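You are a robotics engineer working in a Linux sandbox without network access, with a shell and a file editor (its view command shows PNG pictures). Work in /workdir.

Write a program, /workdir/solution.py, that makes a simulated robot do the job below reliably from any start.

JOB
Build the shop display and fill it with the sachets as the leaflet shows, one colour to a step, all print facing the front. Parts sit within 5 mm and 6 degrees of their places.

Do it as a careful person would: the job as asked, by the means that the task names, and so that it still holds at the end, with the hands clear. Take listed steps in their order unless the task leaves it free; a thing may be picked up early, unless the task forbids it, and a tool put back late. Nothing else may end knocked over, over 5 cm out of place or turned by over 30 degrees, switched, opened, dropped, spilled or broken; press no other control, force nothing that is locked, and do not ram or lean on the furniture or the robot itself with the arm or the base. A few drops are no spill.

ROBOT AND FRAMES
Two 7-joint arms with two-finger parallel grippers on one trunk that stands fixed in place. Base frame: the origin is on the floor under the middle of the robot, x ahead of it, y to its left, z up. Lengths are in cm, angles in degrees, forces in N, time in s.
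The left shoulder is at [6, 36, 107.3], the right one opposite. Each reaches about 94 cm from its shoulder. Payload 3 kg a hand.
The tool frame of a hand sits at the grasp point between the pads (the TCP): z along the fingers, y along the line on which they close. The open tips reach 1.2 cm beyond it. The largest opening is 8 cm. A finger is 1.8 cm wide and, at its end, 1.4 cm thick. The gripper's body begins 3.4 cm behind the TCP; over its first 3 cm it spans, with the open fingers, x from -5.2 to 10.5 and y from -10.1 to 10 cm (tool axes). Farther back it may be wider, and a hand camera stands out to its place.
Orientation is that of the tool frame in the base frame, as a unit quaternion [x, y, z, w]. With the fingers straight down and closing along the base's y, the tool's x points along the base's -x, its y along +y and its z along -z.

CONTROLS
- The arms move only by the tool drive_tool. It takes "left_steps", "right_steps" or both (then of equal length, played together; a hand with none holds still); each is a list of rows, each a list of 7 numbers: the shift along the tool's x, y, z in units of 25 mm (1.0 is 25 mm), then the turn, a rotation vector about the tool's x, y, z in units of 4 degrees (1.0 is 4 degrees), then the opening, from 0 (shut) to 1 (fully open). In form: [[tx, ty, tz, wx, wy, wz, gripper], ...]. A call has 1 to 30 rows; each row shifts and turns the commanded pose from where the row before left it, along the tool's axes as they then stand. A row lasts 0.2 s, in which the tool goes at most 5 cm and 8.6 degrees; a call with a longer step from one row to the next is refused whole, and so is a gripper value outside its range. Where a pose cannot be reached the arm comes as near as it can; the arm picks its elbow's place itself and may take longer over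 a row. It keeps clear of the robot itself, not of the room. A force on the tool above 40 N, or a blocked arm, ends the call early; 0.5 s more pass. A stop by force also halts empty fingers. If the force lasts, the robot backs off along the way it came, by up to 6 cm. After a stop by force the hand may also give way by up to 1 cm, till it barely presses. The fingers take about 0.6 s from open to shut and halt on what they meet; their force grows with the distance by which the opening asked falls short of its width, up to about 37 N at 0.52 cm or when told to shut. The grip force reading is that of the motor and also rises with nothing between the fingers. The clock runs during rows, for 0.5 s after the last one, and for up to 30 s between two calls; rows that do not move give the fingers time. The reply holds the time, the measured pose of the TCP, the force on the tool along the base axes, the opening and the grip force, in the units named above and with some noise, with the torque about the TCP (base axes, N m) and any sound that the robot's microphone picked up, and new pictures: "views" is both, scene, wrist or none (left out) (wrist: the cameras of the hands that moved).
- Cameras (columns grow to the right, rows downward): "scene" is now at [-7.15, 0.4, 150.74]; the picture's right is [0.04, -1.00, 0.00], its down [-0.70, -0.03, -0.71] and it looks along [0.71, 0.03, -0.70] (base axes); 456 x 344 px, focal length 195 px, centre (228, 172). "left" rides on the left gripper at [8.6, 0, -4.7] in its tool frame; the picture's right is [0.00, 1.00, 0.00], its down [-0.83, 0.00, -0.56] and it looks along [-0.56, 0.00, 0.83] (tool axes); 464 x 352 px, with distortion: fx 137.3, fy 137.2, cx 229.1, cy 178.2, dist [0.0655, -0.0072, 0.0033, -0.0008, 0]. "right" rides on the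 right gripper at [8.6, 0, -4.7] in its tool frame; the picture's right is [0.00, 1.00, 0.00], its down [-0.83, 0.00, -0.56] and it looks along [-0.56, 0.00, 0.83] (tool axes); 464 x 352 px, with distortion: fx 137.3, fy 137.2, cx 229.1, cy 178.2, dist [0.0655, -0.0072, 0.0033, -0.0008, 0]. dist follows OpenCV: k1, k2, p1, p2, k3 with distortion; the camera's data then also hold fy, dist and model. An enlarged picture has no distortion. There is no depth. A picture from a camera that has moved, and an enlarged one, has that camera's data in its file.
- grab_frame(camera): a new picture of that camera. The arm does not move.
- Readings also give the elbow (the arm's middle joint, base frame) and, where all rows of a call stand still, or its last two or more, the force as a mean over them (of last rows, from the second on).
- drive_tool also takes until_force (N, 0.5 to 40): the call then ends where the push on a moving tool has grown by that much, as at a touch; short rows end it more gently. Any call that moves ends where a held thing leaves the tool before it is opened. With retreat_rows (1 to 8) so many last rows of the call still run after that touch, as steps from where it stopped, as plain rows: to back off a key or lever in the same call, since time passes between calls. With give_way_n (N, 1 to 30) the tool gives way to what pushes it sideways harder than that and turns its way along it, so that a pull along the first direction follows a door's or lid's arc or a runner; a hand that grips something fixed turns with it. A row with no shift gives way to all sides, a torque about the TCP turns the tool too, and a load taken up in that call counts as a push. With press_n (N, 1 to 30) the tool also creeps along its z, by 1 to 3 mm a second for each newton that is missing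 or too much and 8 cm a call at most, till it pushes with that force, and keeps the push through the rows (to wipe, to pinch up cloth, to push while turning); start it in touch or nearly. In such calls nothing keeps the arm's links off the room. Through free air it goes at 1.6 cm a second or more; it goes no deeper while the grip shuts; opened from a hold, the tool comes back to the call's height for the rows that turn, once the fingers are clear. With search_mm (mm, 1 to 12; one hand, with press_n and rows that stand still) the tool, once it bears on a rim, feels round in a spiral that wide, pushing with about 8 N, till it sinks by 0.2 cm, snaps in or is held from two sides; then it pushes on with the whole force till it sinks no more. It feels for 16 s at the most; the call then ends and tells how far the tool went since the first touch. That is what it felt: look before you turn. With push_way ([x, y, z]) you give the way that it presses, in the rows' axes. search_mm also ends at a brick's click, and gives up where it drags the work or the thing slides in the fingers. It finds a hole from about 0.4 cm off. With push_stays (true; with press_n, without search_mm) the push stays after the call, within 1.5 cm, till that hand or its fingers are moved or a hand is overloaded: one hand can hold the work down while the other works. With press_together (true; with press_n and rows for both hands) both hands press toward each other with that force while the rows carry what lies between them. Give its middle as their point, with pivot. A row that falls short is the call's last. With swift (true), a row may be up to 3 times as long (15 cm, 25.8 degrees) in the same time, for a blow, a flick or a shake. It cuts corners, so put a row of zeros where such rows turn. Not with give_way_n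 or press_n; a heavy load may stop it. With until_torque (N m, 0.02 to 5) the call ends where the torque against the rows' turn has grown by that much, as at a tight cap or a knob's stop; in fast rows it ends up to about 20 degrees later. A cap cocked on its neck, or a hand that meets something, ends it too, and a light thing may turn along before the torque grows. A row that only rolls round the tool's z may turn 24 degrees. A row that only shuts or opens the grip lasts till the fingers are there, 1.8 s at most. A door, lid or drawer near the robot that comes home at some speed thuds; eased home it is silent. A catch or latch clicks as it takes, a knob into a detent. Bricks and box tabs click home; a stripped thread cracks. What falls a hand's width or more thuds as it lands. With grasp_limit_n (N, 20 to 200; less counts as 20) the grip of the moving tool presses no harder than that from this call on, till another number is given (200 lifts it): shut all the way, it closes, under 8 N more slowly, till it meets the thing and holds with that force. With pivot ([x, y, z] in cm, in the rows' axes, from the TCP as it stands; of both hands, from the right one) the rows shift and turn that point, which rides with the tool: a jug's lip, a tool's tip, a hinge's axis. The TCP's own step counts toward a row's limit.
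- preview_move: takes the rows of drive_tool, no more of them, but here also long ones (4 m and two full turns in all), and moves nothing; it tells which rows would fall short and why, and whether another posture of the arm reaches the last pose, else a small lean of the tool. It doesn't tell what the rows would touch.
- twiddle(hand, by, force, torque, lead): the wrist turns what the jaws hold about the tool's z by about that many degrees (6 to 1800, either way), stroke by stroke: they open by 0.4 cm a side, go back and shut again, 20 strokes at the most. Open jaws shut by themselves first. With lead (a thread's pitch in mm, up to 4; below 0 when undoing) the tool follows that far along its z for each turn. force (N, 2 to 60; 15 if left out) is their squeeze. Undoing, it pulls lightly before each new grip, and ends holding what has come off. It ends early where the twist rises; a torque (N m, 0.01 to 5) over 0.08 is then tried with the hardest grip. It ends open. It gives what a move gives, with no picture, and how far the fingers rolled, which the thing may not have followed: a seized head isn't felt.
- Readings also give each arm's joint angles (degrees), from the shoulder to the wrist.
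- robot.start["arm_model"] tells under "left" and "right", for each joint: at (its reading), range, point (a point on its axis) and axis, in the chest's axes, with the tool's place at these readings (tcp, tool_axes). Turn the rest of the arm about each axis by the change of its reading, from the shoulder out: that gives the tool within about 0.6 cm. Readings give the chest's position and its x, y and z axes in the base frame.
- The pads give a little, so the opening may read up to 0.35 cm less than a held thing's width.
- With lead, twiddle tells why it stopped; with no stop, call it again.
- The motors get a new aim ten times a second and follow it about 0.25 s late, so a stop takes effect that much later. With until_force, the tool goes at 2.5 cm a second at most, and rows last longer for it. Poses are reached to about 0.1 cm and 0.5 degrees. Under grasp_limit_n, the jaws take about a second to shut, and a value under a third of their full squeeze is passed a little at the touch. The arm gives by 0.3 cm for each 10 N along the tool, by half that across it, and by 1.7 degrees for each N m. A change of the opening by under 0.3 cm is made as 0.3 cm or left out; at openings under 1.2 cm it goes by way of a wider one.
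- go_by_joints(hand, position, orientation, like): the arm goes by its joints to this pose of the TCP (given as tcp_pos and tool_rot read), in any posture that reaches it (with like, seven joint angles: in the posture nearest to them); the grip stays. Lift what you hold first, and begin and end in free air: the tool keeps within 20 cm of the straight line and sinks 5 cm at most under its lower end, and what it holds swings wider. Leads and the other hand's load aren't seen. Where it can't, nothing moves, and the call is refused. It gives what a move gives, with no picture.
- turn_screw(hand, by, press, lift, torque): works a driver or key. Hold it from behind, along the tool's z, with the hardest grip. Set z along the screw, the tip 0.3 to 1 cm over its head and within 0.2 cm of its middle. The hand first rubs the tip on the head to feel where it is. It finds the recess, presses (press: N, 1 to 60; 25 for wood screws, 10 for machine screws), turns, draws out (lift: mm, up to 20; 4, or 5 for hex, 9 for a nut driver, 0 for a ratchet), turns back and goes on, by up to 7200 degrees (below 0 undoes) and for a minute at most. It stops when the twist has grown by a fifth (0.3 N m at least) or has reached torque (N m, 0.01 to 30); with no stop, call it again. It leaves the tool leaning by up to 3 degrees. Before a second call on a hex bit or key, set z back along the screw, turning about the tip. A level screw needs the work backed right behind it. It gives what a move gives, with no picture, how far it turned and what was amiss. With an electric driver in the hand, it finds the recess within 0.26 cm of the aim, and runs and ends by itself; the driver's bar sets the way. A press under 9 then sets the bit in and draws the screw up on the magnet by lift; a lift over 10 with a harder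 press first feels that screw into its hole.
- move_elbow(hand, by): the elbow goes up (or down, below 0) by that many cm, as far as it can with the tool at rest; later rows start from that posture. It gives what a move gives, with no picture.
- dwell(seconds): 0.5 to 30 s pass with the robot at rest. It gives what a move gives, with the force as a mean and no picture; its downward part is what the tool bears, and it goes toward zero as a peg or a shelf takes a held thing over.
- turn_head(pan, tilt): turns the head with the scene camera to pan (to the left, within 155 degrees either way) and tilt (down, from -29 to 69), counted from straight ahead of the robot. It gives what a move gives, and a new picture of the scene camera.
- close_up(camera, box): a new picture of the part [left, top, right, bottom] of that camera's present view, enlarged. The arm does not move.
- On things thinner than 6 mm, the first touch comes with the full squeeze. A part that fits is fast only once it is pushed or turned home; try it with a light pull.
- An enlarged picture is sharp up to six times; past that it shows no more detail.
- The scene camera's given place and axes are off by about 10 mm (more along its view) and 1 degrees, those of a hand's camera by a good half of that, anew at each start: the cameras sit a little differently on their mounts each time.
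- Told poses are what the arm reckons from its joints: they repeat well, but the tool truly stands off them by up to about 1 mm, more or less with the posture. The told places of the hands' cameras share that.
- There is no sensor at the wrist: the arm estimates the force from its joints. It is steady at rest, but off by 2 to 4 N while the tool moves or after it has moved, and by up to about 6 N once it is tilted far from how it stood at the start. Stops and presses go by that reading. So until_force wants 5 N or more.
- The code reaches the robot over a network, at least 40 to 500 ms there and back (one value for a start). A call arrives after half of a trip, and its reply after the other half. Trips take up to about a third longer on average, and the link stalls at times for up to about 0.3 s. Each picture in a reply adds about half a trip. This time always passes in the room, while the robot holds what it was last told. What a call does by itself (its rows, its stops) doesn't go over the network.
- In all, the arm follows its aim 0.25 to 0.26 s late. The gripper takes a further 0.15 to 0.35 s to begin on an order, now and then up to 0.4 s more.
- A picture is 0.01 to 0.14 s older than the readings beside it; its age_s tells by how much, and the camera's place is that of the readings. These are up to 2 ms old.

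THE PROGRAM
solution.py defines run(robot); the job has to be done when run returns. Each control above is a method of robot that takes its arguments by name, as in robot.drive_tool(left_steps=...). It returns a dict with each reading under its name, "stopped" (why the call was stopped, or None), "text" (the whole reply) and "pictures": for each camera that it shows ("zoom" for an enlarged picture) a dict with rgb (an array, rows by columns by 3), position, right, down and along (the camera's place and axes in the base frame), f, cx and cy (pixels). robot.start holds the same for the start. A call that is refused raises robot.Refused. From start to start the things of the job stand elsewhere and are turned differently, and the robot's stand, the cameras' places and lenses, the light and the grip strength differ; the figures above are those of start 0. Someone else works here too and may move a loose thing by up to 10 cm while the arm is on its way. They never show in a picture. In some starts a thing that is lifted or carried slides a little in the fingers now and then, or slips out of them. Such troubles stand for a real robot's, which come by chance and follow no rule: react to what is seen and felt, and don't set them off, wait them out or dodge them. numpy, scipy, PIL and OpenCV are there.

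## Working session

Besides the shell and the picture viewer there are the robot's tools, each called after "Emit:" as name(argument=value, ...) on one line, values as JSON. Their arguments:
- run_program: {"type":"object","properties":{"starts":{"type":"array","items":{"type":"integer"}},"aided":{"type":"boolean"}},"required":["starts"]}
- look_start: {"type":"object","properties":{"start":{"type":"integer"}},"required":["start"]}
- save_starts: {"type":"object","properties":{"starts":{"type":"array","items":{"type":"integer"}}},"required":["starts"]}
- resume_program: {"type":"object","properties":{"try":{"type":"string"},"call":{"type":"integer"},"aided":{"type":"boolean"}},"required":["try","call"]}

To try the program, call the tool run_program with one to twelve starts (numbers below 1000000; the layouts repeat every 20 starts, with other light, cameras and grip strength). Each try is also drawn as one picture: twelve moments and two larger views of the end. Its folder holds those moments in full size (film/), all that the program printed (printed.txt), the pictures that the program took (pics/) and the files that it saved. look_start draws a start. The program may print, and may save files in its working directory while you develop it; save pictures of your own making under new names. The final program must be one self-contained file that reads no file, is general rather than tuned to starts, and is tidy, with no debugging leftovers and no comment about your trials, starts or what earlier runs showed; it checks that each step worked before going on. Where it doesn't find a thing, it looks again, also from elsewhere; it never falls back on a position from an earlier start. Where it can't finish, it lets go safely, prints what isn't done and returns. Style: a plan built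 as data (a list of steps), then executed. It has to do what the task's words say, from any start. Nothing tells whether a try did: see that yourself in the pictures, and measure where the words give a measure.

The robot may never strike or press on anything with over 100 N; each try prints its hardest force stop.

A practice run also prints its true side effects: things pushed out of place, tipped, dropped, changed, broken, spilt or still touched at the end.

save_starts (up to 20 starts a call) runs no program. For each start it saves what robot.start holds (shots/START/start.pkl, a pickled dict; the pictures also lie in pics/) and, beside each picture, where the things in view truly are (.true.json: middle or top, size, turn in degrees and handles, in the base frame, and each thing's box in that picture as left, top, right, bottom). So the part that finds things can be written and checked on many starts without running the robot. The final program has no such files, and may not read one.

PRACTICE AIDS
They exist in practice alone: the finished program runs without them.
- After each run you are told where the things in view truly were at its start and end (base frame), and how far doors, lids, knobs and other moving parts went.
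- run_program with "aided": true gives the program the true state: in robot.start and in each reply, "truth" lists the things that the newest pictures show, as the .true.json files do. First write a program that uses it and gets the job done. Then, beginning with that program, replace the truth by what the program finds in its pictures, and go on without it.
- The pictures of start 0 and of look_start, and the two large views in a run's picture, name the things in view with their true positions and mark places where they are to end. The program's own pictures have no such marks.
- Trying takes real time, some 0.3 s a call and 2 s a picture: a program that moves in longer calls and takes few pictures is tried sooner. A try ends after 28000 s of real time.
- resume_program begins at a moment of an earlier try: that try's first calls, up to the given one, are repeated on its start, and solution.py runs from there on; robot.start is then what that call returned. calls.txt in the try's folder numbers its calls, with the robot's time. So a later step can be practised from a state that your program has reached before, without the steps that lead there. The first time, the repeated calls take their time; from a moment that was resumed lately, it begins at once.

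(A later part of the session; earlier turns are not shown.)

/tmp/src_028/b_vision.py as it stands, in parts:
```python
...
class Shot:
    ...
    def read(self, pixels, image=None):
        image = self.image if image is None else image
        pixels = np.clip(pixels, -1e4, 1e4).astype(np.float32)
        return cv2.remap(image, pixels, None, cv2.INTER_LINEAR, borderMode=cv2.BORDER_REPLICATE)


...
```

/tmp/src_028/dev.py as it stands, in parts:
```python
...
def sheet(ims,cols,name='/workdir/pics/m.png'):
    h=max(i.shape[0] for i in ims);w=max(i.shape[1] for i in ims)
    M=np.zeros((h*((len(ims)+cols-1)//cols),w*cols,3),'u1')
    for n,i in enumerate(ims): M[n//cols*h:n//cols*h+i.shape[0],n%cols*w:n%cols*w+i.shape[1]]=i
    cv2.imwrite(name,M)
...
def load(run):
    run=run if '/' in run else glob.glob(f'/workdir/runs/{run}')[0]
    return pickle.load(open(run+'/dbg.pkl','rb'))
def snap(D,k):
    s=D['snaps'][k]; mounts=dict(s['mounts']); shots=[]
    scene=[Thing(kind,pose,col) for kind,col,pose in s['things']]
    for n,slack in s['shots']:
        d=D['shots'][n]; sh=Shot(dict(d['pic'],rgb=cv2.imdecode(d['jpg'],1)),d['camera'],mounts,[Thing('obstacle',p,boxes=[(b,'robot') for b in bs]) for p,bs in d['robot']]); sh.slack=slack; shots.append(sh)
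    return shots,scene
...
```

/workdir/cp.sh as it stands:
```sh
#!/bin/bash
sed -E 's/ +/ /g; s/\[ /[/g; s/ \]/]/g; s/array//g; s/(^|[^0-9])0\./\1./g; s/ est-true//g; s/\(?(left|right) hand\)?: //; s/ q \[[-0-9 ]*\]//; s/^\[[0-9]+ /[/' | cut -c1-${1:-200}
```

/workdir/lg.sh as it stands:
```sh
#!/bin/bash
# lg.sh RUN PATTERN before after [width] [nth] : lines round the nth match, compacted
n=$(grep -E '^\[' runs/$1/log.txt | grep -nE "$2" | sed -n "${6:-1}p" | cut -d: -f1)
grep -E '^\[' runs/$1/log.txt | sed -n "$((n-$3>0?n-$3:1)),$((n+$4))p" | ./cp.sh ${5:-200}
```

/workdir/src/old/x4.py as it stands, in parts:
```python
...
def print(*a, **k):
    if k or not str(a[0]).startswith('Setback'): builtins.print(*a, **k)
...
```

Emit:
run_program(starts=[0,1,3,4,7,9,12,15], aided=true)

```text
start 0: the program ran to its end; ended at 414 s after 247 calls; force stops 0; side effects: none; picture: runs/029_start0/film.png
truly, at the start (base frame, cm): display base middle [73.6, 2.7, 73.0], turned -90.0 degrees; stepped side middle [71.7, -35.2, 79.0], turned -91.0 degrees; stepped side middle [71.6, -39.6, 79.0], turned -91.0 degrees; pocket rail middle [78.0, 40.7, 74.0], turned 0.0 degrees; pocket rail middle [78.0, 35.7, 74.0], turned 0.0 degrees; pocket rail middle [77.9, 30.7, 74.0], turned 0.0 degrees; pocket rail middle [77.9, 25.7, 74.0], turned 0.0 degrees; pocket rail middle [77.9, 20.7, 74.0], turned 0.0 degrees; moringa sachet middle [73.9, -26.4, 77.8], turned -91.0 degrees; moringa sachet middle [66.8, -16.8, 77.8], turned -91.0 degrees; roselle sachet middle [77.5, -26.4, 77.8], turned -91.0 degrees; roselle sachet middle [70.4, -16.9, 77.8], turned -91.0 degrees; lemongrass sachet middle [63.2, -16.8, 77.8], turned -91.0 degrees; lemongrass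 sachet middle [70.3, -26.3, 77.8], turned -91.0 degrees; blue pea sachet middle [66.7, -26.2, 77.8], turned -91.0 degrees; blue pea sachet middle [77.6, -17.0, 77.8], turned -91.0 degrees
truly, at the end (base frame, cm): display base middle [60.1, 2.6, 73.0], turned -90.0 degrees; stepped side middle [61.6, 12.4, 79.0], turned -90.0 degrees; stepped side middle [61.6, -7.2, 79.0], turned -90.0 degrees; pocket rail middle [78.0, 40.7, 74.0], turned 0.0 degrees; pocket rail middle [78.0, 35.7, 74.0], turned 0.0 degrees; pocket rail middle [77.9, 30.7, 74.0], turned 0.0 degrees; pocket rail middle [77.9, 25.7, 74.0], turned 0.0 degrees; pocket rail middle [54.3, 2.7, 76.0], turned -90.0 degrees; moringa sachet middle [73.6, -25.7, 77.8], turned -92.0 degrees; moringa sachet middle [66.8, -16.3, 77.8], turned -92.0 degrees; roselle sachet middle [77.3, -25.9, 77.8], turned -92.0 degrees; roselle sachet middle [70.4, -16.4, 77.8], turned -92.0 degrees; lemongrass sachet middle [63.2, -16.2, 77.8], turned -92.0 degrees; lemongrass sachet middle [70.2, -25.8, 77.8], turned -92.0 degrees; blue pea sachet middle [66.6, -25.7, 77.8], turned -92.0 degrees; blue pea sachet middle [77.6, -16.5, 77.8], turned -92.0 degrees
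none askew at step 10

start 1: the program ran to its end; ended at 447 s after 306 calls; force stops 0; side effects: none; picture: runs/029_start1/film.png
truly, at the start (base frame, cm): display base middle [70.9, 3.0, 73.0], turned -87.0 degrees; stepped side middle [66.3, -35.3, 79.0], turned -90.0 degrees; stepped side middle [66.3, -39.7, 79.0], turned -90.0 degrees; pocket rail middle [73.7, 41.2, 74.0], turned -2.0 degrees; pocket rail middle [73.5, 36.2, 74.0], turned -2.0 degrees; pocket rail middle [73.3, 31.2, 74.0], turned -2.0 degrees; pocket rail middle [73.2, 26.2, 74.0], turned -2.0 degrees; pocket rail middle [73.0, 21.2, 74.0], turned -2.0 degrees; moringa sachet middle [68.3, -26.4, 77.8], turned -90.0 degrees; moringa sachet middle [61.1, -17.0, 77.8], turned -90.0 degrees; roselle sachet middle [71.9, -26.4, 77.8], turned -90.0 degrees; roselle sachet middle [64.7, -17.0, 77.8], turned -90.0 degrees; lemongrass sachet middle [57.5, -17.0, 77.8], turned -90.0 degrees; lemongrass sachet middle [64.7, -26.4, 77.8], turned -90.0 degrees; blue pea sachet middle [61.1, -26.4, 77.8], turned -90.0 degrees; blue pea sachet middle [71.9, -17.0, 77.8], turned -90.0 degrees
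truly, at the end (base frame, cm): display base middle [60.4, 2.2, 73.0], turned -87.0 degrees; stepped side middle [61.4, 12.1, 79.0], turned -87.0 degrees; stepped side middle [62.4, -7.5, 79.0], turned -87.0 degrees; pocket rail middle [73.7, 41.2, 74.0], turned -2.0 degrees; pocket rail middle [73.5, 36.2, 74.0], turned -2.0 degrees; pocket rail middle [73.3, 31.2, 74.0], turned -2.0 degrees; pocket rail middle [73.2, 26.2, 74.0], turned -2.0 degrees; pocket rail middle [54.6, 2.0, 76.0], turned -87.0 degrees; moringa sachet middle [68.1, -26.3, 77.8], turned -90.0 degrees; moringa sachet middle [61.0, -16.9, 77.8], turned -90.0 degrees; roselle sachet middle [71.7, -26.3, 77.8], turned -90.0 degrees; roselle sachet middle [64.7, -16.9, 77.8], turned -90.0 degrees; lemongrass sachet middle [58.0, -16.9, 77.8], turned -90.0 degrees; lemongrass sachet middle [64.5, -26.3, 77.8], turned -90.0 degrees; blue pea sachet middle [60.9, -26.2, 77.8], turned -90.0 degrees; blue pea sachet middle [72.4, -16.9, 77.8], turned -90.0 degrees
none askew at step 10

start 3: the program ran to its end; ended at 488 s after 307 calls; force stops 0; side effects: none; picture: runs/029_start3/film.png
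truly, at the start (base frame, cm): display base middle [72.8, 3.4, 73.0], turned -89.0 degrees; stepped side middle [65.8, -35.1, 79.0], turned -93.0 degrees; stepped side middle [65.6, -39.5, 79.0], turned -93.0 degrees; pocket rail middle [73.3, 41.0, 74.0], turned 0.0 degrees; pocket rail middle [73.3, 36.0, 74.0], turned 0.0 degrees; pocket rail middle [73.3, 31.0, 74.0], turned 0.0 degrees; pocket rail middle [73.3, 26.0, 74.0], turned 0.0 degrees; pocket rail middle [73.3, 21.0, 74.0], turned 0.0 degrees; moringa sachet middle [68.2, -26.3, 77.8], turned -93.0 degrees; moringa sachet middle [61.4, -16.6, 77.8], turned -93.0 degrees; roselle sachet middle [71.8, -26.4, 77.8], turned -93.0 degrees; roselle sachet middle [65.0, -16.7, 77.8], turned -93.0 degrees; lemongrass sachet middle [57.8, -16.4, 77.8], turned -93.0 degrees; lemongrass sachet middle [64.6, -26.1, 77.8], turned -93.0 degrees; blue pea sachet middle [61.0, -25.9, 77.8], turned -93.0 degrees; blue pea sachet middle [72.2, -17.0, 77.8], turned -93.0 degrees
truly, at the end (base frame, cm): display base middle [59.8, 2.5, 73.0], turned -89.0 degrees; stepped side middle [61.1, 12.3, 79.0], turned -89.0 degrees; stepped side middle [61.6, -7.3, 79.0], turned -89.0 degrees; pocket rail middle [73.3, 41.0, 74.0], turned 0.0 degrees; pocket rail middle [73.3, 36.0, 74.0], turned 0.0 degrees; pocket rail middle [73.3, 31.0, 74.0], turned 0.0 degrees; pocket rail middle [73.3, 26.0, 74.0], turned 0.0 degrees; pocket rail middle [53.9, 2.3, 76.0], turned -89.0 degrees; moringa sachet middle [68.0, -25.8, 77.8], turned -92.0 degrees; moringa sachet middle [61.3, -16.3, 77.8], turned -92.0 degrees; roselle sachet middle [71.6, -26.0, 77.8], turned -92.0 degrees; roselle sachet middle [64.9, -16.4, 77.8],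 turned -92.0 degrees; lemongrass sachet middle [57.7, -16.2, 77.8], turned -92.0 degrees; lemongrass sachet middle [64.4, -25.7, 77.8], turned -92.0 degrees; blue pea sachet middle [60.8, -25.6, 77.8], turned -92.0 degrees; blue pea sachet middle [72.1, -16.7, 77.8], turned -92.0 degrees
none askew at step 10

start 4: the program ran to its end; ended at 642 s after 403 calls; force stops 0; side effects: none; picture: runs/029_start4/film.png
truly, at the start (base frame, cm): display base middle [64.6, -2.1, 73.0], turned -85.0 degrees; stepped side middle [61.3, -40.3, 79.0], turned -90.0 degrees; stepped side middle [61.3, -44.7, 79.0], turned -90.0 degrees; pocket rail middle [68.4, 35.3, 74.0], turned -4.0 degrees; pocket rail middle [68.1, 30.3, 74.0], turned -4.0 degrees; pocket rail middle [67.8, 25.3, 74.0], turned -4.0 degrees; pocket rail middle [67.5, 20.3, 74.0], turned -4.0 degrees; pocket rail middle [67.2, 15.3, 74.0], turned -4.0 degrees; moringa sachet middle [63.3, -31.4, 77.8], turned -90.0 degrees; moringa sachet middle [56.1, -22.0, 77.8], turned -90.0 degrees; roselle sachet middle [66.9, -31.4, 77.8], turned -90.0 degrees; roselle sachet middle [59.7, -22.0, 77.8], turned -90.0 degrees; lemongrass sachet middle [52.5, -22.0, 77.8], turned -90.0 degrees; lemongrass sachet middle [59.7, -31.4, 77.8], turned -90.0 degrees; blue pea sachet middle [56.1, -31.4, 77.8], turned -90.0 degrees; blue pea sachet middle [66.9, -22.0, 77.8], turned -90.0 degrees
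truly, at the end (base frame, cm): display base middle [56.0, -3.0, 73.0], turned -85.0 degrees; stepped side middle [56.6, 6.9, 79.0], turned -85.0 degrees; stepped side middle [58.4, -12.6, 79.0], turned -85.0 degrees; pocket rail middle [68.4, 35.3, 74.0], turned -4.0 degrees; pocket rail middle [68.1, 30.3, 74.0], turned -4.0 degrees; pocket rail middle [67.8, 25.3, 74.0], turned -4.0 degrees; pocket rail middle [67.5, 20.3, 74.0], turned -4.0 degrees; pocket rail middle [50.2, -3.6, 76.0], turned -85.0 degrees; moringa sachet middle [63.3, -31.4, 77.8], turned -90.0 degrees; moringa sachet middle [56.1, -22.0, 77.8], turned -90.0 degrees; roselle sachet middle [66.8, -31.2, 77.8], turned -90.0 degrees; roselle sachet middle [59.7, -22.0, 77.8], turned -90.0 degrees; lemongrass sachet middle [52.5, -22.0, 77.8], turned -90.0 degrees; lemongrass sachet middle [59.7, -31.4, 77.8], turned -90.0 degrees; blue pea sachet middle [56.1, -31.4, 77.8], turned -90.0 degrees; blue pea sachet middle [66.9, -22.0, 77.8], turned -90.0 degrees
none askew at step 10

start 7: the program ran to its end; ended at 538 s after 303 calls; force stops 0; side effects: none; picture: runs/029_start7/film.png
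truly, at the start (base frame, cm): display base middle [81.6, -6.9, 73.0], turned -92.0 degrees; stepped side middle [75.1, -45.1, 79.0], turned -93.0 degrees; stepped side middle [74.9, -49.5, 79.0], turned -93.0 degrees; pocket rail middle [80.3, 30.4, 74.0], turned 1.0 degrees; pocket rail middle [80.3, 25.4, 74.0], turned 1.0 degrees; pocket rail middle [80.4, 20.4, 74.0], turned 1.0 degrees; pocket rail middle [80.5, 15.4, 74.0], turned 1.0 degrees; pocket rail middle [80.5, 10.4, 74.0], turned 1.0 degrees; moringa sachet middle [77.5, -36.3, 77.8], turned -93.0 degrees; moringa sachet middle [70.8, -26.6, 77.8], turned -93.0 degrees; roselle sachet middle [81.1, -36.5, 77.8], turned -93.0 degrees; roselle sachet middle [74.4, -26.8, 77.8], turned -93.0 degrees; lemongrass sachet middle [67.2, -26.4, 77.8], turned -93.0 degrees; lemongrass sachet middle [73.9, -36.2, 77.8], turned -93.0 degrees; blue pea sachet middle [70.3, -36.0, 77.8], turned -93.0 degrees; blue pea sachet middle [81.6, -27.1, 77.8], turned -93.0 degrees
truly, at the end (base frame, cm): display base middle [65.9, -7.5, 73.0], turned -93.0 degrees; stepped side middle [67.9, 2.2, 79.0], turned -93.0 degrees; stepped side middle [66.9, -17.4, 79.0], turned -93.0 degrees; pocket rail middle [80.3, 30.4, 74.0], turned 1.0 degrees; pocket rail middle [80.3, 25.4, 74.0], turned 1.0 degrees; pocket rail middle [80.4, 20.4, 74.0], turned 1.0 degrees; pocket rail middle [80.5, 15.4, 74.0], turned 1.0 degrees; pocket rail middle [60.1, -7.1, 76.0], turned 87.0 degrees; moringa sachet middle [77.4, -36.2, 77.8], turned -93.0 degrees; moringa sachet middle [70.6, -26.6, 77.8], turned -93.0 degrees; roselle sachet middle [81.1, -36.5, 77.8], turned -93.0 degrees; roselle sachet middle [74.2, -26.7, 77.8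], turned -93.0 degrees; lemongrass sachet middle [67.0, -26.4, 77.8], turned -93.0 degrees; lemongrass sachet middle [73.8, -36.0, 77.8], turned -93.0 degrees; blue pea sachet middle [70.2, -35.9, 77.8], turned -93.0 degrees; blue pea sachet middle [81.6, -27.1, 77.8], turned -93.0 degrees
none askew at step 10

start 9: the program ran to its end; ended at 393 s after 224 calls; force stops 0; side effects: none; picture: runs/029_start9/film.png
truly, at the start (base frame, cm): display base middle [66.3, 3.7, 73.0], turned -87.0 degrees; stepped side middle [61.6, -35.9, 79.0], turned -86.0 degrees; stepped side middle [62.0, -40.3, 79.0], turned -86.0 degrees; pocket rail middle [68.8, 40.3, 74.0], turned 0.0 degrees; pocket rail middle [68.8, 35.3, 74.0], turned 0.0 degrees; pocket rail middle [68.8, 30.3, 74.0], turned 0.0 degrees; pocket rail middle [68.8, 25.3, 74.0], turned 0.0 degrees; pocket rail middle [68.8, 20.3, 74.0], turned 0.0 degrees; moringa sachet middle [63.0, -26.9, 77.8], turned -86.0 degrees; moringa sachet middle [55.2, -18.1, 77.8], turned -86.0 degrees; roselle sachet middle [66.6, -26.7, 77.8], turned -86.0 degrees; roselle sachet middle [58.8, -17.8, 77.8], turned -86.0 degrees; lemongrass sachet middle [51.6, -18.3, 77.8], turned -86.0 degrees; lemongrass sachet middle [59.4, -27.2, 77.8], turned -86.0 degrees; blue pea sachet middle [55.9, -27.4, 77.8], turned -86.0 degrees; blue pea sachet middle [66.0, -17.3, 77.8], turned -86.0 degrees
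truly, at the end (base frame, cm): display base middle [56.7, 2.8, 73.0], turned -87.0 degrees; stepped side middle [57.7, 12.7, 79.0], turned -87.0 degrees; stepped side middle [61.6, -33.8, 76.2], turned -86.0 degrees; pocket rail middle [68.8, 40.3, 74.0], turned 0.0 degrees; pocket rail middle [68.8, 35.3, 74.0], turned 0.0 degrees; pocket rail middle [68.8, 30.3, 74.0], turned 0.0 degrees; pocket rail middle [68.8, 25.3, 74.0], turned 0.0 degrees; pocket rail middle [68.8, 20.3, 74.0], turned 0.0 degrees; moringa sachet middle [63.0, -26.9, 77.8], turned -86.0 degrees; moringa sachet middle [55.2, -18.1, 77.8], turned -86.0 degrees; roselle sachet middle [67.0, -25.5, 78.7], turned -86.0 degrees; roselle sachet middle [58.8, -17.8, 77.8], turned -86.0 degrees; lemongrass sachet middle [51.6, -18.3, 77.8], turned -86.0 degrees; lemongrass sachet middle [59.4, -27.2, 77.8], turned -86.0 degrees; blue pea sachet middle [55.9, -27.4, 77.8], turned -86.0 degrees; blue pea sachet middle [66.6, -14.5, 79.2], turned -81.0 degrees
FAILED set in the right side

start 12: the program ran to its end; ended at 536 s after 340 calls; force stops 1, the hardest at 40 N; side effects: none; picture: runs/029_start12/film.png
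truly, at the start (base frame, cm): display base middle [65.0, -6.8, 73.0], turned -87.0 degrees; stepped side middle [61.3, -45.3, 79.0], turned -90.0 degrees; stepped side middle [61.3, -49.7, 79.0], turned -90.0 degrees; pocket rail middle [67.9, 30.9, 74.0], turned 2.0 degrees; pocket rail middle [68.0, 25.9, 74.0], turned 2.0 degrees; pocket rail middle [68.2, 20.9, 74.0], turned 2.0 degrees; pocket rail middle [68.4, 15.9, 74.0], turned 2.0 degrees; pocket rail middle [68.6, 10.9, 74.0], turned 2.0 degrees; moringa sachet middle [63.3, -36.4, 77.8], turned -90.0 degrees; moringa sachet middle [56.1, -27.0, 77.8], turned -90.0 degrees; roselle sachet middle [66.9, -36.4, 77.8], turned -90.0 degrees; roselle sachet middle [59.7, -27.0, 77.8], turned -90.0 degrees; lemongrass sachet middle [52.5, -27.0, 77.8], turned -90.0 degrees; lemongrass sachet middle [59.7, -36.4, 77.8], turned -90.0 degrees; blue pea sachet middle [56.1, -36.4, 77.8], turned -90.0 degrees; blue pea sachet middle [66.9, -27.0, 77.8], turned -90.0 degrees
truly, at the end (base frame, cm): display base middle [57.0, -7.3, 73.0], turned -87.0 degrees; stepped side middle [58.0, 2.6, 79.0], turned -87.0 degrees; stepped side middle [59.1, -17.1, 79.0], turned -87.0 degrees; pocket rail middle [67.9, 30.9, 74.0], turned 2.0 degrees; pocket rail middle [68.0, 25.9, 74.0], turned 2.0 degrees; pocket rail middle [68.2, 20.9, 74.0], turned 2.0 degrees; pocket rail middle [68.4, 15.9, 74.0], turned 2.0 degrees; pocket rail middle [51.2, -7.8, 76.0], turned -87.0 degrees; moringa sachet middle [63.2, -36.3, 77.8], turned -90.0 degrees; moringa sachet middle [56.1, -27.0, 77.8], turned -90.0 degrees; roselle sachet middle [66.8, -36.3, 77.8], turned -90.0 degrees; roselle sachet middle [59.7, -27.0, 77.8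], turned -90.0 degrees; lemongrass sachet middle [52.5, -27.0, 77.8], turned -90.0 degrees; lemongrass sachet middle [59.7, -36.4, 77.8], turned -90.0 degrees; blue pea sachet middle [56.1, -36.4, 77.8], turned -90.0 degrees; blue pea sachet middle [66.9, -27.0, 77.8], turned -90.0 degrees
none askew at step 10

start 15: the program ran to its end; ended at 619 s after 351 calls; force stops 0; side effects: none; picture: runs/029_start15/film.png
truly, at the start (base frame, cm): display base middle [68.0, -2.8, 73.0], turned -88.0 degrees; stepped side middle [62.0, -41.3, 79.0], turned -87.0 degrees; stepped side middle [62.2, -45.7, 79.0], turned -87.0 degrees; pocket rail middle [66.1, 35.4, 74.0], turned 1.0 degrees; pocket rail middle [66.2, 30.4, 74.0], turned 1.0 degrees; pocket rail middle [66.3, 25.4, 74.0], turned 1.0 degrees; pocket rail middle [66.4, 20.4, 74.0], turned 1.0 degrees; pocket rail middle [66.5, 15.4, 74.0], turned 1.0 degrees; moringa sachet middle [63.5, -32.3, 77.8], turned -87.0 degrees; moringa sachet middle [55.7, -23.4, 77.8], turned -87.0 degrees; roselle sachet middle [67.1, -32.1, 77.8], turned -87.0 degrees; roselle sachet middle [59.3, -23.2, 77.8], turned -87.0 degrees; lemongrass sachet middle [52.1, -23.6, 77.8], turned -87.0 degrees; lemongrass sachet middle [59.9, -32.5, 77.8], turned -87.0 degrees; blue pea sachet middle [56.3, -32.7, 77.8], turned -87.0 degrees; blue pea sachet middle [66.5, -22.7, 77.8], turned -87.0 degrees
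truly, at the end (base frame, cm): display base middle [54.2, -1.9, 73.0], turned -87.0 degrees; stepped side middle [55.3, 8.0, 79.0], turned -87.0 degrees; stepped side middle [60.9, -43.0, 74.3], turned -92.0 degrees; pocket rail middle [66.1, 35.4, 74.0], turned 1.0 degrees; pocket rail middle [66.2, 30.4, 74.0], turned 1.0 degrees; pocket rail middle [66.3, 25.4, 74.0], turned 1.0 degrees; pocket rail middle [66.4, 20.4, 74.0], turned 1.0 degrees; pocket rail middle [66.5, 15.4, 74.0], turned 1.0 degrees; moringa sachet middle [63.4, -31.1, 77.8], turned -87.0 degrees; moringa sachet middle [55.7, -22.3, 77.8], turned -87.0 degrees; roselle sachet middle [66.9, -30.9, 77.8], turned -87.0 degrees; roselle sachet middle [59.3, -22.1, 77.8], turned -87.0 degrees; lemongrass sachet middle [52.1, -22.4, 77.8], turned -87.0 degrees; lemongrass sachet middle [59.8, -31.3, 77.8], turned -87.0 degrees; blue pea sachet middle [56.2, -31.6, 77.8], turned -87.0 degrees; blue pea sachet middle [66.5, -21.7, 77.8], turned -87.0 degrees
FAILED set in the right side
```

```bash
cd /workdir && for n in 9 15; do echo "== $n"; grep -E '^\[' runs/029_start$n/log.txt | grep -E "DROP|TROUBLE|search|grip side|review|stand|FAILED|level" | ./cp.sh 130 | tail -22; done; echo; ./lg.sh 029_start12 "STOP.*(force|40|overload)" 5 3 150
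```

```text
== 9
[c191 s28] preview {'every row is in reach': ''}
[c194 s28] preview {'every row is in reach': ''}
[c196 s28] search side 515.43 .9 [61.97 -39.32 73.02 -59.44 -2.74 3.15] <side [-.06 -.02 .07] yaw -86.0 tilt 59>
[c197 s29] preview {'every row is in reach': ''}
[c200 s30] preview {'every row is in reach': ''}
[c203 s30] preview {'every row is in reach': ''}
[c206 s30] preview {'every row is in reach': ''}
[c209 s30] preview {'every row is in reach': ''}
[c212 s30] preview {'every row is in reach': ''}
[c215 s30] preview {'every row is in reach': ''}
[c218 s30] preview {'every row is in reach': ''}
[c220 s30] review [.9, .83, .88, .91, .79, .86, .93, .88, .05, .13]
[c220 s31] stand blue sachet 323.87 .96 [.08 -.68 2.93 -41.99 5.55 1.62] <sachet [-.15 -.04 .18] yaw -81.0 tilt 42>
[c220 s31] stand red sachet 245.65 .94 [-.2 -.01 1.16 -14.28 3.22 -.4] <sachet [-.2 .02 .1] yaw -86.0 tilt 15>
[c220 s31] TROUBLE no hand gets hold of the side as it lies
[c221 s32] preview {'every row is in reach': ''}
[c222 s32] TROUBLE no hand gets hold of the side as it lies
[c222 s33] TROUBLE no hand gets hold of the side as it lies
[c222 s34] TROUBLE no hand gets hold of the side as it lies
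[c222 s35] TROUBLE no hand gets hold of the side as it lies
[c222 s36] TROUBLE no hand gets hold of the side as it lies
[c222 s37] FAILED set in the right side
== 15
[c315 s36] preview {'every row is in reach': ''}
[c318 s36] preview {'every row is in reach': ''}
[c321 s36] preview {'every row is in reach': ''}
[c323 s36] search side 826.97 .92 [60.67 -36.51 74.5 89.77 1.24 1.64] <side [-.03 .1 .22] yaw -92.0 tilt 90>
[c323 s37] level side 826.97 823.01 -.22 .34
[c324 s37] preview {'every row is in reach': ''}
[c327 s38] preview {'every row is in reach': ''}
[c330 s38] preview {'every row is in reach': ''}
[c333 s38] preview {'every row is in reach': ''}
[c336 s38] preview {'every row is in reach': ''}
[c339 s38] preview {'every row is in reach': ''}
[c342 s38] preview {'every row is in reach': ''}
[c345 s38] preview {'every row is in reach': ''}
[c347 s38] review [.83, .88, .85, .83, .89, .89, .94, .93, .96, .96]
[c347 s39] TROUBLE no hand gets hold of the side as it lies
[c348 s40] preview {'every row is in reach': ''}
[c349 s40] TROUBLE no hand gets hold of the side as it lies
[c349 s41] TROUBLE no hand gets hold of the side as it lies
[c349 s42] TROUBLE no hand gets hold of the side as it lies
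[c349 s43] TROUBLE no hand gets hold of the side as it lies
[c349 s44] TROUBLE no hand gets hold of the side as it lies
[c349 s45] FAILED set in the right side

[c63 s14] follow base [.99] [.15 -. . . . .13] <base [-.07 . .] yaw -87.0 tilt 0>
[c64 s15] preview {'every row is in reach': ''}
[c65 s15] mv l [54.2 -7.27 78.63] err [-.03 -.06 .01] .3 F [-1.7 -2.6 -.5] w 7.99
[c66 s15] follow base [.86] [-.03 .01 . . . .03] <base [.08 . .] yaw -87.0 tilt 0>
[c67 s15] mv l [55.16 -7.28 74.73] err [-.01 -. .52] .1 F [-2.1 -2. -1.1] w 7.99 STOP row 14 touch
[c68 s15] mv l [47.03 -7.29 75.25] err [8.07 .03 -.01] .4 F [-1.6 -2. -1.3] w 7.99 STOP row 9 the force on the tool passed its limit at 40 N (the read
[c69 s15] mv l [54.6 -7.26 78.24] err [-.05 -.04 -.06] .1 F [-.8 -3.1 -1.4] w 7.99 EXTRA {'stops so far': '1, the hardest at 40 N'}
[c70 s15] preview {'every row is in reach': ''}
[c71 s15] mv l [53.62 -7.31 99.27] err [-. -.03 .08] .3 F [-.8 -3. -2.] w 7.99 EXTRA {'stops so far': '1, the hardest at 40 N'}
```

```bash
cd /workdir && grep -h "passed its limit" runs/029_start12/log.txt | cut -c1-330; python3 - <<'E'
exec(open('src/dev.py').read())
ims=[]
for run,k in (('029_start9',30),('029_start15',38)):
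    D=load(run); shots,_=snap(D,k)
    for i in (1,2): ims.append(cv2.resize(shots[i].rgb[...,::-1],(600,450)))
sheet(ims,2)
E
grep -h -A1 "STEP 6" runs/02[4-9]*/log.txt >/dev/null; for f in runs/02[1-9]*/log.txt; do awk '/STEP 6/{p=1} /STEP 7/{p=0} p&&/STOP/' $f | head -2 | sed -E 's/.*mv l \[ *[-0-9.]+ +[-0-9.]+ +([0-9.]+) *\] err \[ *[-0-9.]+ +[-0-9.]+ +([-0-9.]+) *\].*F \[ *[-0-9.]+ +[-0-9.]+ +([-0-9.]+) *\].*STOP row ([0-9]+) (touch|the).*/\1,\2,\3,\5/' | tr '\n' ' '; done
```

```text
[100 c68 s15]   mv l [47.03 -7.29 75.25] err [ 8.07  0.03 -0.01] 0.4 F [-1.6 -2.  -1.3] w 7.99 q [ 14  50  30 104 -88  37 111] STOP row 9 (left hand): the force on the tool passed its limit at 40 N (the readings are from after the stop) EXTRA {'stops so far': '1, the hardest at 40 N'}
[97 c67 s15]   mv l [56.77 -0.99 74.73] err [ 0.06 -0.    0.5 ] 0.2 F [1.8 0.1 0.9] w 8.01 q [  6  47  28 110 -96  28 107] STOP row 14 (left hand): touch [104 c67 s15]   mv l [62.84  3.26 74.73] err [ 0.   -0.1   0.47] 0.2 F [-0.9  2.7  0.2] w 8.0 q [  5  48  25 105 -90  27 102] STOP row 14 (left hand): touch [96 c67 s15]   mv l [56.76 -0.99 74.73] err [ 0.07 -0.02  0.53] 0.1 F [1.9 0.5 1. ] w 8.01 q [  6  47  29 110 -96  28 106] STOP row 14 (left hand): touch [91 c67 s15]   mv l [60.97  2.49 74.73] err [-0.04 -0.07  0.47] 0.3 F [-2.3  2.5  0. ] w 8.0 q [  3  48  28 107 -92  30 106] STOP row 14 (left hand): touch [108 c70 s15]   mv l [63.59  2.77 74.73] err [-0.01 -0.06  0.45] 0.3 F [-0.5  0.8 -0.1] w 8.0 q [ 10  48  18 103 -85  23  99] STOP row 14 (left hand): touch [92 c67 s15]   mv l [53.76 -2.62 74.73] err [-0.   -0.07  0.53] 0.2 F [-0.4  1.3  1.8] w 7.99 q [  9  46  30 112 -91  36 116] STOP row 14 (left hand): touch [100 c67 s15]   mv l [62.    8.17 74.73] err [0.04 0.   0.54] 0.1 F [ 1.7 -0.6  1.4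] w 8.0 q [  2  44  20 110 -96  20 104] STOP row 14 (left hand): touch [105 c70 s15]   mv l [70.29 -1.17 74.73] err [-0.08 -0.09  0.45] 0.2 F [ 0.2 -0.8  0.2] w 8.01 q [ 18  56  12  87 -65  21  79] STOP row 14 (left hand): touch [116 c67 s15]   mv l [56.86 -0.81 74.73] err [ 0.01 -0.05  0.5 ] 0.2 F [-0.9  2.   1. ] w 8.01 q [  4  47  31 110 -97  30 106] STOP row 15 (left hand): touch [104 c67 s15]   mv l [55.38  7.99 74.73] err [ 0.06 -0.06  0.55] 0.2 F [-1.4 -1.1  0.7] w 7.99 q [  -3   41   29  121 -106   27  115] STOP row 14 (left hand): touch [98 c68 s15]   mv l [65.65 11.83 74.73] err [-0.   -0.11  0.6 ] 0.2 F [-0.2  1.3  0. ] w 8.01 q [  7  44  10 107 -89  14 100] STOP row 15 (left hand): touch [100 c69 s15]   mv l [49.13 11.68 75.33] err [16.4   0.15 -0.1 ] 0.4 F [ 0.2  1.1 -0.1] w 8.01 q [  7  44  10 107 -90  14 101] STOP row 8 (left hand): the force on the tool passed its limit at 40 N (the readings are from after the stop) EXTRA {'stops so far': '1, the hardest at 40 N'} [112 c67 s15]   mv l [71.63 -6.45 74.73] err [ 0.01 -0.01  0.51] 0.2 F [-0.2 -0.3  0.9] w 8.0 q [ 21  62  15  76 -60  28  74] STOP row 14 (left hand): touch [88 c67 s15]   mv l [60.99  2.54 74.73] err [-0.05 -0.08  0.48] 0.1 F [-0.5  0.5  1.3] w 8.01 q [ 11  45  19 107 -88  25 106] STOP row 14 (left hand): touch [104 c70 s15]   mv l [70.29 -1.15 74.73] err [-0.01 -0.06  0.47] 0.4 F [-0.8 -1.8  1.1] w 8.01 q [ 15  57  16  87 -68  23  80] STOP row 14 (left hand): touch [97 c67 s15]   mv l [62.94  3.22 74.73] err [-0.07 -0.08  0.52] 0.1 F [ 0.1 -2.5  2.7] w 8.01 q [  4  48  25 105 -90  27 102] STOP row 15 (left hand): touch [110 c73 s16]   mv l [61.16  6.91 74.73] err [0.04 0.03 0.52] 0.1 F [0.2 0.9 1.8] w 7.99 q [  2  44  22 111 -96  22 105] STOP row 14 (left hand): touch [88 c67 s15]   mv l [60.99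  2.53 74.73] err [-0.05 -0.03  0.48] 0.3 F [-1.2  1.   2.2] w 8.01 q [ 11  45  18 107 -87  24 106] STOP row 14 (left hand): touch [104 c70 s15]   mv l [70.28 -1.18 74.73] err [0.04 0.04 0.53] 0.3 F [-0.8 -2.   1.5] w 7.98 q [ 17  56  13  87 -66  22  79] STOP row 14 (left hand): touch [117 c79 s17]   mv l [53.13  1.93 74.73] err [ 0.07 -0.06  0.57] 0.1 F [-1.7 -2.1  2.1] w 8.01 q [   1   44   34  118 -100   34  117] STOP row 15 (left hand): touch [103 c67 s15]   mv l [55.36  8.   74.73] err [0.07 0.04 0.54] 0.3 F [-0.7  0.9  0.4] w 7.99 q [  -4   41   30  121 -106   27  115] STOP row 14 (left hand): touch [113 c67 s15]   mv l [56.86 -1.01 74.73] err [ 0.1  -0.02  0.64] 0.2 F [1.7 0.9 3.7] w 8.0 q [  5  47  30 110 -96  29 106] STOP row 14 (left hand): touch [95 c67 s15]   mv l [71.68 -6.56 74.73] err [-0.01 -0.    0.54] 0.1 F [1.  0.2 0.5] w 8.01 q [ 19  63  18  75 -63  29  75] STOP row 14 (left hand): touch [139 c100 s18]   mv l [56.17  3.38 74.73] err [0.02 0.   0.73] 0.2 F [-1.1 -1.2  3.1] w 8.0 q [-110  -47  153  123   37   -5   16] STOP row 15 (left hand): touch [99 c67 s15]   mv l [62.16  8.28 74.73] err [-0.03 -0.    0.54] 0.2 F [-1.3 -0.1  0.4] w 7.99 q [  7  43  15 110 -94  17 105] STOP row 15 (left hand): touch [106 c70 s15]   mv l [63.56  2.75 74.73] err [ 0.05 -0.02  0.47] 0.4 F [ 1.4 -0.7  0. ] w 8.0 q [ 10  48  18 103 -85  23  99] STOP row 14 (left hand): touch [88 c67 s15]   mv l [60.99  2.55 74.73] err [-0.11 -0.06  0.47] 0.1 F [-0.2  0.8  0.9] w 8.01 q [ 11  45  19 107 -88  25 106] STOP row 14 (left hand): touch [98 c67 s15]   mv l [55.16 -7.28 74.73] err [-0.01 -0.    0.52] 0.1 F [-2.1 -2.  -1.1] w 7.99 q [ 13  50  30 104 -88  37 110] STOP row 14 (left hand): touch [100 c68 s15]   mv l [47.03 -7.29 75.25] err [ 8.07  0.03 -0.01] 0.4 F [-1.6 -2.  -1.3] w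 7.99 q [ 14  50  30 104 -88  37 111] STOP row 9 (left hand): the force on the tool passed its limit at 40 N (the readings are from after the stop) EXTRA {'stops so far': '1, the hardest at 40 N'} [97 c67 s15]   mv l [54.32 -1.51 74.73] err [-0.07 -0.17  0.82] 0.5 F [0.2 0.5 2.2] w 8.0 q [  9  44  29 113 -92  32 114] STOP row 18 (left hand): touch [97 c67 s15]   mv l [62.93  3.17 74.73] err [ 0.02 -0.12  0.58] 0.2 F [-0.9 -1.2  2.8] w 8.01 q [  8  47  21 105 -88  25 102] STOP row 14 (left hand): touch [98 c67 s15]   mv l [54.73 -2.95 74.73] err [0.02 0.03 0.51] 0.5 F [-2.4 -1.2  1.3] w 8.0 q [ 11  46  28 110 -90  34 116] STOP row 15 (left hand): touch [111 c67 s15]   mv l [71.63 -6.47 74.73] err [-0.01 -0.05  0.56] 0.4 F [ 0.5 -0.1  0.9] w 8.0 q [ 21  62  14  76 -59  27  73] STOP row 14 (left hand): touch [95 c67 s15]   mv l [56.34  2.96 74.73] err [-0.05  0.04  0.49] 0.1 F [1.2 0.5 0.8] w 7.99 q [  3  44  29 115 -97  31 114] STOP row 14 (left hand): touch 
```

View /workdir/pics/m.png

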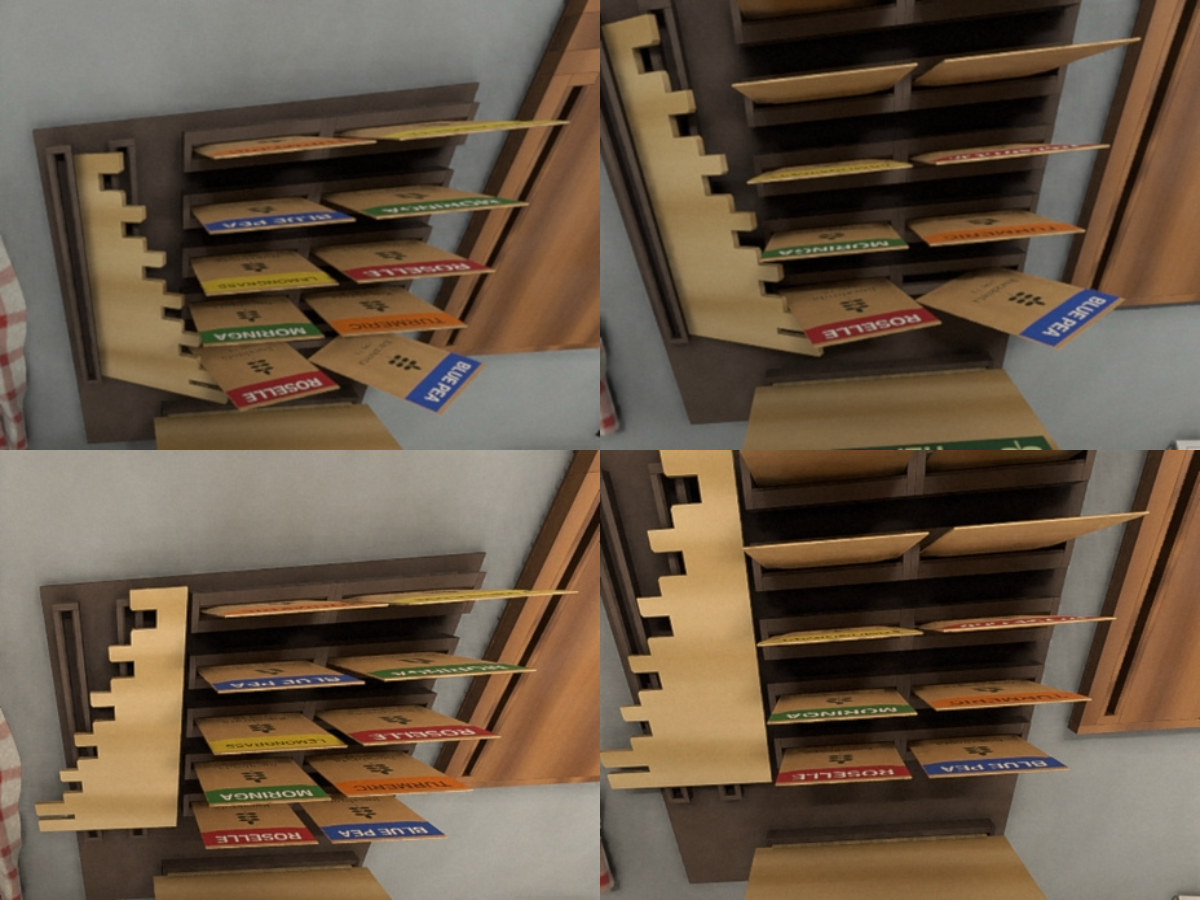

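```bash
cd /workdir && sed -n '68,84p' runs/029_start12/calls.txt | tr '\n' ';'; echo; ./lg.sh 029_start12 "passed its limit" 0 16 110 | grep -v preview | cut -c1-110; cat > solution.py <<'E'
import numpy as np
from scipy.spatial.transform import Rotation as R
def run(robot):
    r = robot.start
    M = R.from_quat(r['left_tool_rot']).as_matrix()
    down = (-M[2, :]).tolist()
    def row(d): return [*(M.T @ np.array(d) / 2.5), 0, 0, 0, 1.0]
    def show(r): print(r['t'], r['left_tcp_pos'], r['left_wrist_force'], (r['stopped'] or '')[:70])
    show(r)
    show(robot.drive_tool(left_steps=[row((0, 0, 0))] * 6, press_n=10, push_way=down))
    for k in range(8):
        show(robot.drive_tool(left_steps=[row((-0.1, 0, 0))] * 2, press_n=10, push_way=down))
E
```

```text
68 100.2 s drive_tool;69 101.5 s drive_tool;70 101.7 s preview_move;71 105.0 s drive_tool;72 105.2 s close_up;73 105.4 s preview_move;74 108.5 s drive_tool;75 108.7 s close_up;76 112.4 s drive_tool;77 118.4 s drive_tool;78 120.0 s drive_tool;79 121.0 s drive_tool;80 121.2 s preview_move;81 124.5 s drive_tool;82 124.6 s close_up;83 124.9 s preview_move;84 128.2 s drive_tool;
[c68 s15] mv l [47.03 -7.29 75.25] err [8.07 .03 -.01] .4 F [-1.6 -2. -1.3] w 7.99 STOP row 9 the force on the
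[c69 s15] mv l [54.6 -7.26 78.24] err [-.05 -.04 -.06] .1 F [-.8 -3.1 -1.4] w 7.99 EXTRA {'stops so far': '1, 
[c71 s15] mv l [53.62 -7.31 99.27] err [-. -.03 .08] .3 F [-.8 -3. -2.] w 7.99 EXTRA {'stops so far': '1, the 
[c72 s15] follow base [.99] [.1 -.02 . . . -.01] <base [-.02 .02 .] yaw -87.0 tilt 0>
[c74 s16] mv l [54.2 -7.27 78.63] err [-.06 -.01 -.01] .3 F [-1.2 -2.1 -1.1] w 7.99 EXTRA {'stops so far': '1,
[c75 s16] follow base [.88] [-.05 .01 . . . .05] <base [.08 .01 .] yaw -87.0 tilt 0>
[c76 s16] mv l [55.15 -7.27 74.73] err [-.03 -.1 .54] .3 F [1.6 -1.9 .] w 7.99 STOP row 14 touch EXTRA {'stops
[c77 s16] mv l [47.01 -7.38 75.27] err [.45 -.08 -.08] .7 F [4.4 -2.2 9.2] w 7.99 EXTRA {'stops so far': '1, t
[c78 s16] mv l [46.96 -7.46 78.19] err [-.53 .15 -.64] .5 F [1.4 -.4 -1.8] w 7.99 EXTRA {'stops so far': '1, t
[c79 s16] mv l [46.96 -7.46 78.19] err [.06 . .] .4 F [.6 -1.8 -.7] w 7.99 EXTRA {'stops so far': '1, the hard
[c81 s16] mv l [45.98 -7.51 99.27] err [.03 .07 -.03] .5 F [.2 -2. -.8] w 7.99 EXTRA {'stops so far': '1, the 
[c82 s16] follow base [.99] [-.24 -.36 . . . .28] <base [.34 .33 .] yaw -87.0 tilt 0>
[c82 s17] STEP 7 set in the left side
[c82 s18] watch 55 42
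```

Emit:
resume_program(try="029_start12", call=67)

```text
start 12: the program ran to its end; ended at 108 s after 9 calls; force stops 0; side effects: display base is still touched; picture: runs/030_start12/film.png
truly, at the start (base frame, cm): display base middle [65.0, -6.8, 73.0], turned -87.0 degrees; stepped side middle [61.3, -45.3, 79.0], turned -90.0 degrees; stepped side middle [61.3, -49.7, 79.0], turned -90.0 degrees; pocket rail middle [67.9, 30.9, 74.0], turned 2.0 degrees; pocket rail middle [68.0, 25.9, 74.0], turned 2.0 degrees; pocket rail middle [68.2, 20.9, 74.0], turned 2.0 degrees; pocket rail middle [68.4, 15.9, 74.0], turned 2.0 degrees; pocket rail middle [68.6, 10.9, 74.0], turned 2.0 degrees; moringa sachet middle [63.3, -36.4, 77.8], turned -90.0 degrees; moringa sachet middle [56.1, -27.0, 77.8], turned -90.0 degrees; roselle sachet middle [66.9, -36.4, 77.8], turned -90.0 degrees; roselle sachet middle [59.7, -27.0, 77.8], turned -90.0 degrees; lemongrass sachet middle [52.5, -27.0, 77.8], turned -90.0 degrees; lemongrass sachet middle [59.7, -36.4, 77.8], turned -90.0 degrees; blue pea sachet middle [56.1, -36.4, 77.8], turned -90.0 degrees; blue pea sachet middle [66.9, -27.0, 77.8], turned -90.0 degrees
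truly, at the end (base frame, cm): display base middle [63.6, -7.0, 73.0], turned -87.0 degrees; stepped side middle [61.3, -45.3, 79.0], turned -90.0 degrees; stepped side middle [61.3, -49.7, 79.0], turned -90.0 degrees; pocket rail middle [67.9, 30.9, 74.0], turned 2.0 degrees; pocket rail middle [68.0, 25.9, 74.0], turned 2.0 degrees; pocket rail middle [68.2, 20.9, 74.0], turned 2.0 degrees; pocket rail middle [68.4, 15.9, 74.0], turned 2.0 degrees; pocket rail middle [68.6, 10.9, 74.0], turned 2.0 degrees; moringa sachet middle [63.3, -36.4, 77.8], turned -90.0 degrees; moringa sachet middle [56.1, -27.0, 77.8], turned -90.0 degrees; roselle sachet middle [66.9, -36.4, 77.8], turned -90.0 degrees; roselle sachet middle [59.7, -27.0, 77.8], turned -90.0 degrees; lemongrass sachet middle [52.5, -27.0, 77.8], turned -90.0 degrees; lemongrass sachet middle [59.7, -36.4, 77.8], turned -90.0 degrees; blue pea sachet middle [56.1, -36.4, 77.8], turned -90.0 degrees; blue pea sachet middle [66.9, -27.0, 77.8], turned -90.0 degrees
98.0 [55.16, -7.28, 75.27] [-2.1, -2.0, -1.1] stopped in row 14 (left hand): the force on the tool changed by as muc
99.8 [55.16, -7.28, 75.27] [-4.0, 1.2, 9.5] 
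100.9 [55.07, -7.34, 75.2] [-1.7, -0.9, 15.7] 
101.9 [55.05, -7.35, 75.19] [2.4, -0.6, 10.6] 
103.0 [55.04, -7.35, 75.19] [6.9, -2.1, 10.1] 
104.1 [54.89, -7.34, 75.21] [9.2, -3.6, 9.3] 
105.2 [54.77, -7.31, 75.18] [10.4, -3.3, 9.6] 
106.2 [54.58, -7.33, 75.21] [11.6, -3.5, 10.7] 
107.3 [54.32, -7.28, 75.23] [10.5, -1.5, 11.4] 
108.3 [53.66, -7.48, 75.2] [1.7, -3.0, 10.8]
```

```bash
cd /workdir && cat > solution.py <<'E'
import numpy as np
from scipy.spatial.transform import Rotation as R
def run(robot):
    r = robot.start
    M = R.from_quat(r['left_tool_rot']).as_matrix()
    down = (-M[2, :]).tolist()
    def row(d): return [*(M.T @ np.array(d) / 2.5), 0, 0, 0, 1.0]
    def show(r): print(r['t'], r['left_tcp_pos'], r['left_wrist_force'], (r['stopped'] or '')[:70])
    show(robot.drive_tool(left_steps=[row((0, 0, 0))] * 6 + [row((-0.07, 0, 0))] * 24, press_n=10, push_way=down))
    show(robot.drive_tool(left_steps=[row((-0.4, 0, 0))] * 16, press_n=10, push_way=down))
E
```

```text
(no output)
```

Emit:
resume_program(try="029_start12", call=67)

```text
start 12: the program ran to its end; ended at 109 s after 2 calls; force stops 0; side effects: display base is still touched; picture: runs/031_start12/film.png
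truly, at the start (base frame, cm): display base middle [65.0, -6.8, 73.0], turned -87.0 degrees; stepped side middle [61.3, -45.3, 79.0], turned -90.0 degrees; stepped side middle [61.3, -49.7, 79.0], turned -90.0 degrees; pocket rail middle [67.9, 30.9, 74.0], turned 2.0 degrees; pocket rail middle [68.0, 25.9, 74.0], turned 2.0 degrees; pocket rail middle [68.2, 20.9, 74.0], turned 2.0 degrees; pocket rail middle [68.4, 15.9, 74.0], turned 2.0 degrees; pocket rail middle [68.6, 10.9, 74.0], turned 2.0 degrees; moringa sachet middle [63.3, -36.4, 77.8], turned -90.0 degrees; moringa sachet middle [56.1, -27.0, 77.8], turned -90.0 degrees; roselle sachet middle [66.9, -36.4, 77.8], turned -90.0 degrees; roselle sachet middle [59.7, -27.0, 77.8], turned -90.0 degrees; lemongrass sachet middle [52.5, -27.0, 77.8], turned -90.0 degrees; lemongrass sachet middle [59.7, -36.4, 77.8], turned -90.0 degrees; blue pea sachet middle [56.1, -36.4, 77.8], turned -90.0 degrees; blue pea sachet middle [66.9, -27.0, 77.8], turned -90.0 degrees
truly, at the end (base frame, cm): display base middle [57.3, -7.3, 73.0], turned -87.0 degrees; stepped side middle [61.3, -45.3, 79.0], turned -90.0 degrees; stepped side middle [61.3, -49.7, 79.0], turned -90.0 degrees; pocket rail middle [67.9, 30.9, 74.0], turned 2.0 degrees; pocket rail middle [68.0, 25.9, 74.0], turned 2.0 degrees; pocket rail middle [68.2, 20.9, 74.0], turned 2.0 degrees; pocket rail middle [68.4, 15.9, 74.0], turned 2.0 degrees; pocket rail middle [68.6, 10.9, 74.0], turned 2.0 degrees; moringa sachet middle [63.3, -36.4, 77.8], turned -90.0 degrees; moringa sachet middle [56.1, -27.0, 77.8], turned -90.0 degrees; roselle sachet middle [66.9, -36.4, 77.8], turned -90.0 degrees; roselle sachet middle [59.7, -27.0, 77.8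], turned -90.0 degrees; lemongrass sachet middle [52.5, -27.0, 77.8], turned -90.0 degrees; lemongrass sachet middle [59.7, -36.4, 77.8], turned -90.0 degrees; blue pea sachet middle [56.1, -36.4, 77.8], turned -90.0 degrees; blue pea sachet middle [66.9, -27.0, 77.8], turned -90.0 degrees
104.6 [54.13, -7.41, 75.21] [10.4, -5.1, 9.4] 
108.5 [47.37, -7.33, 75.2] [1.7, 0.9, 12.0]
```

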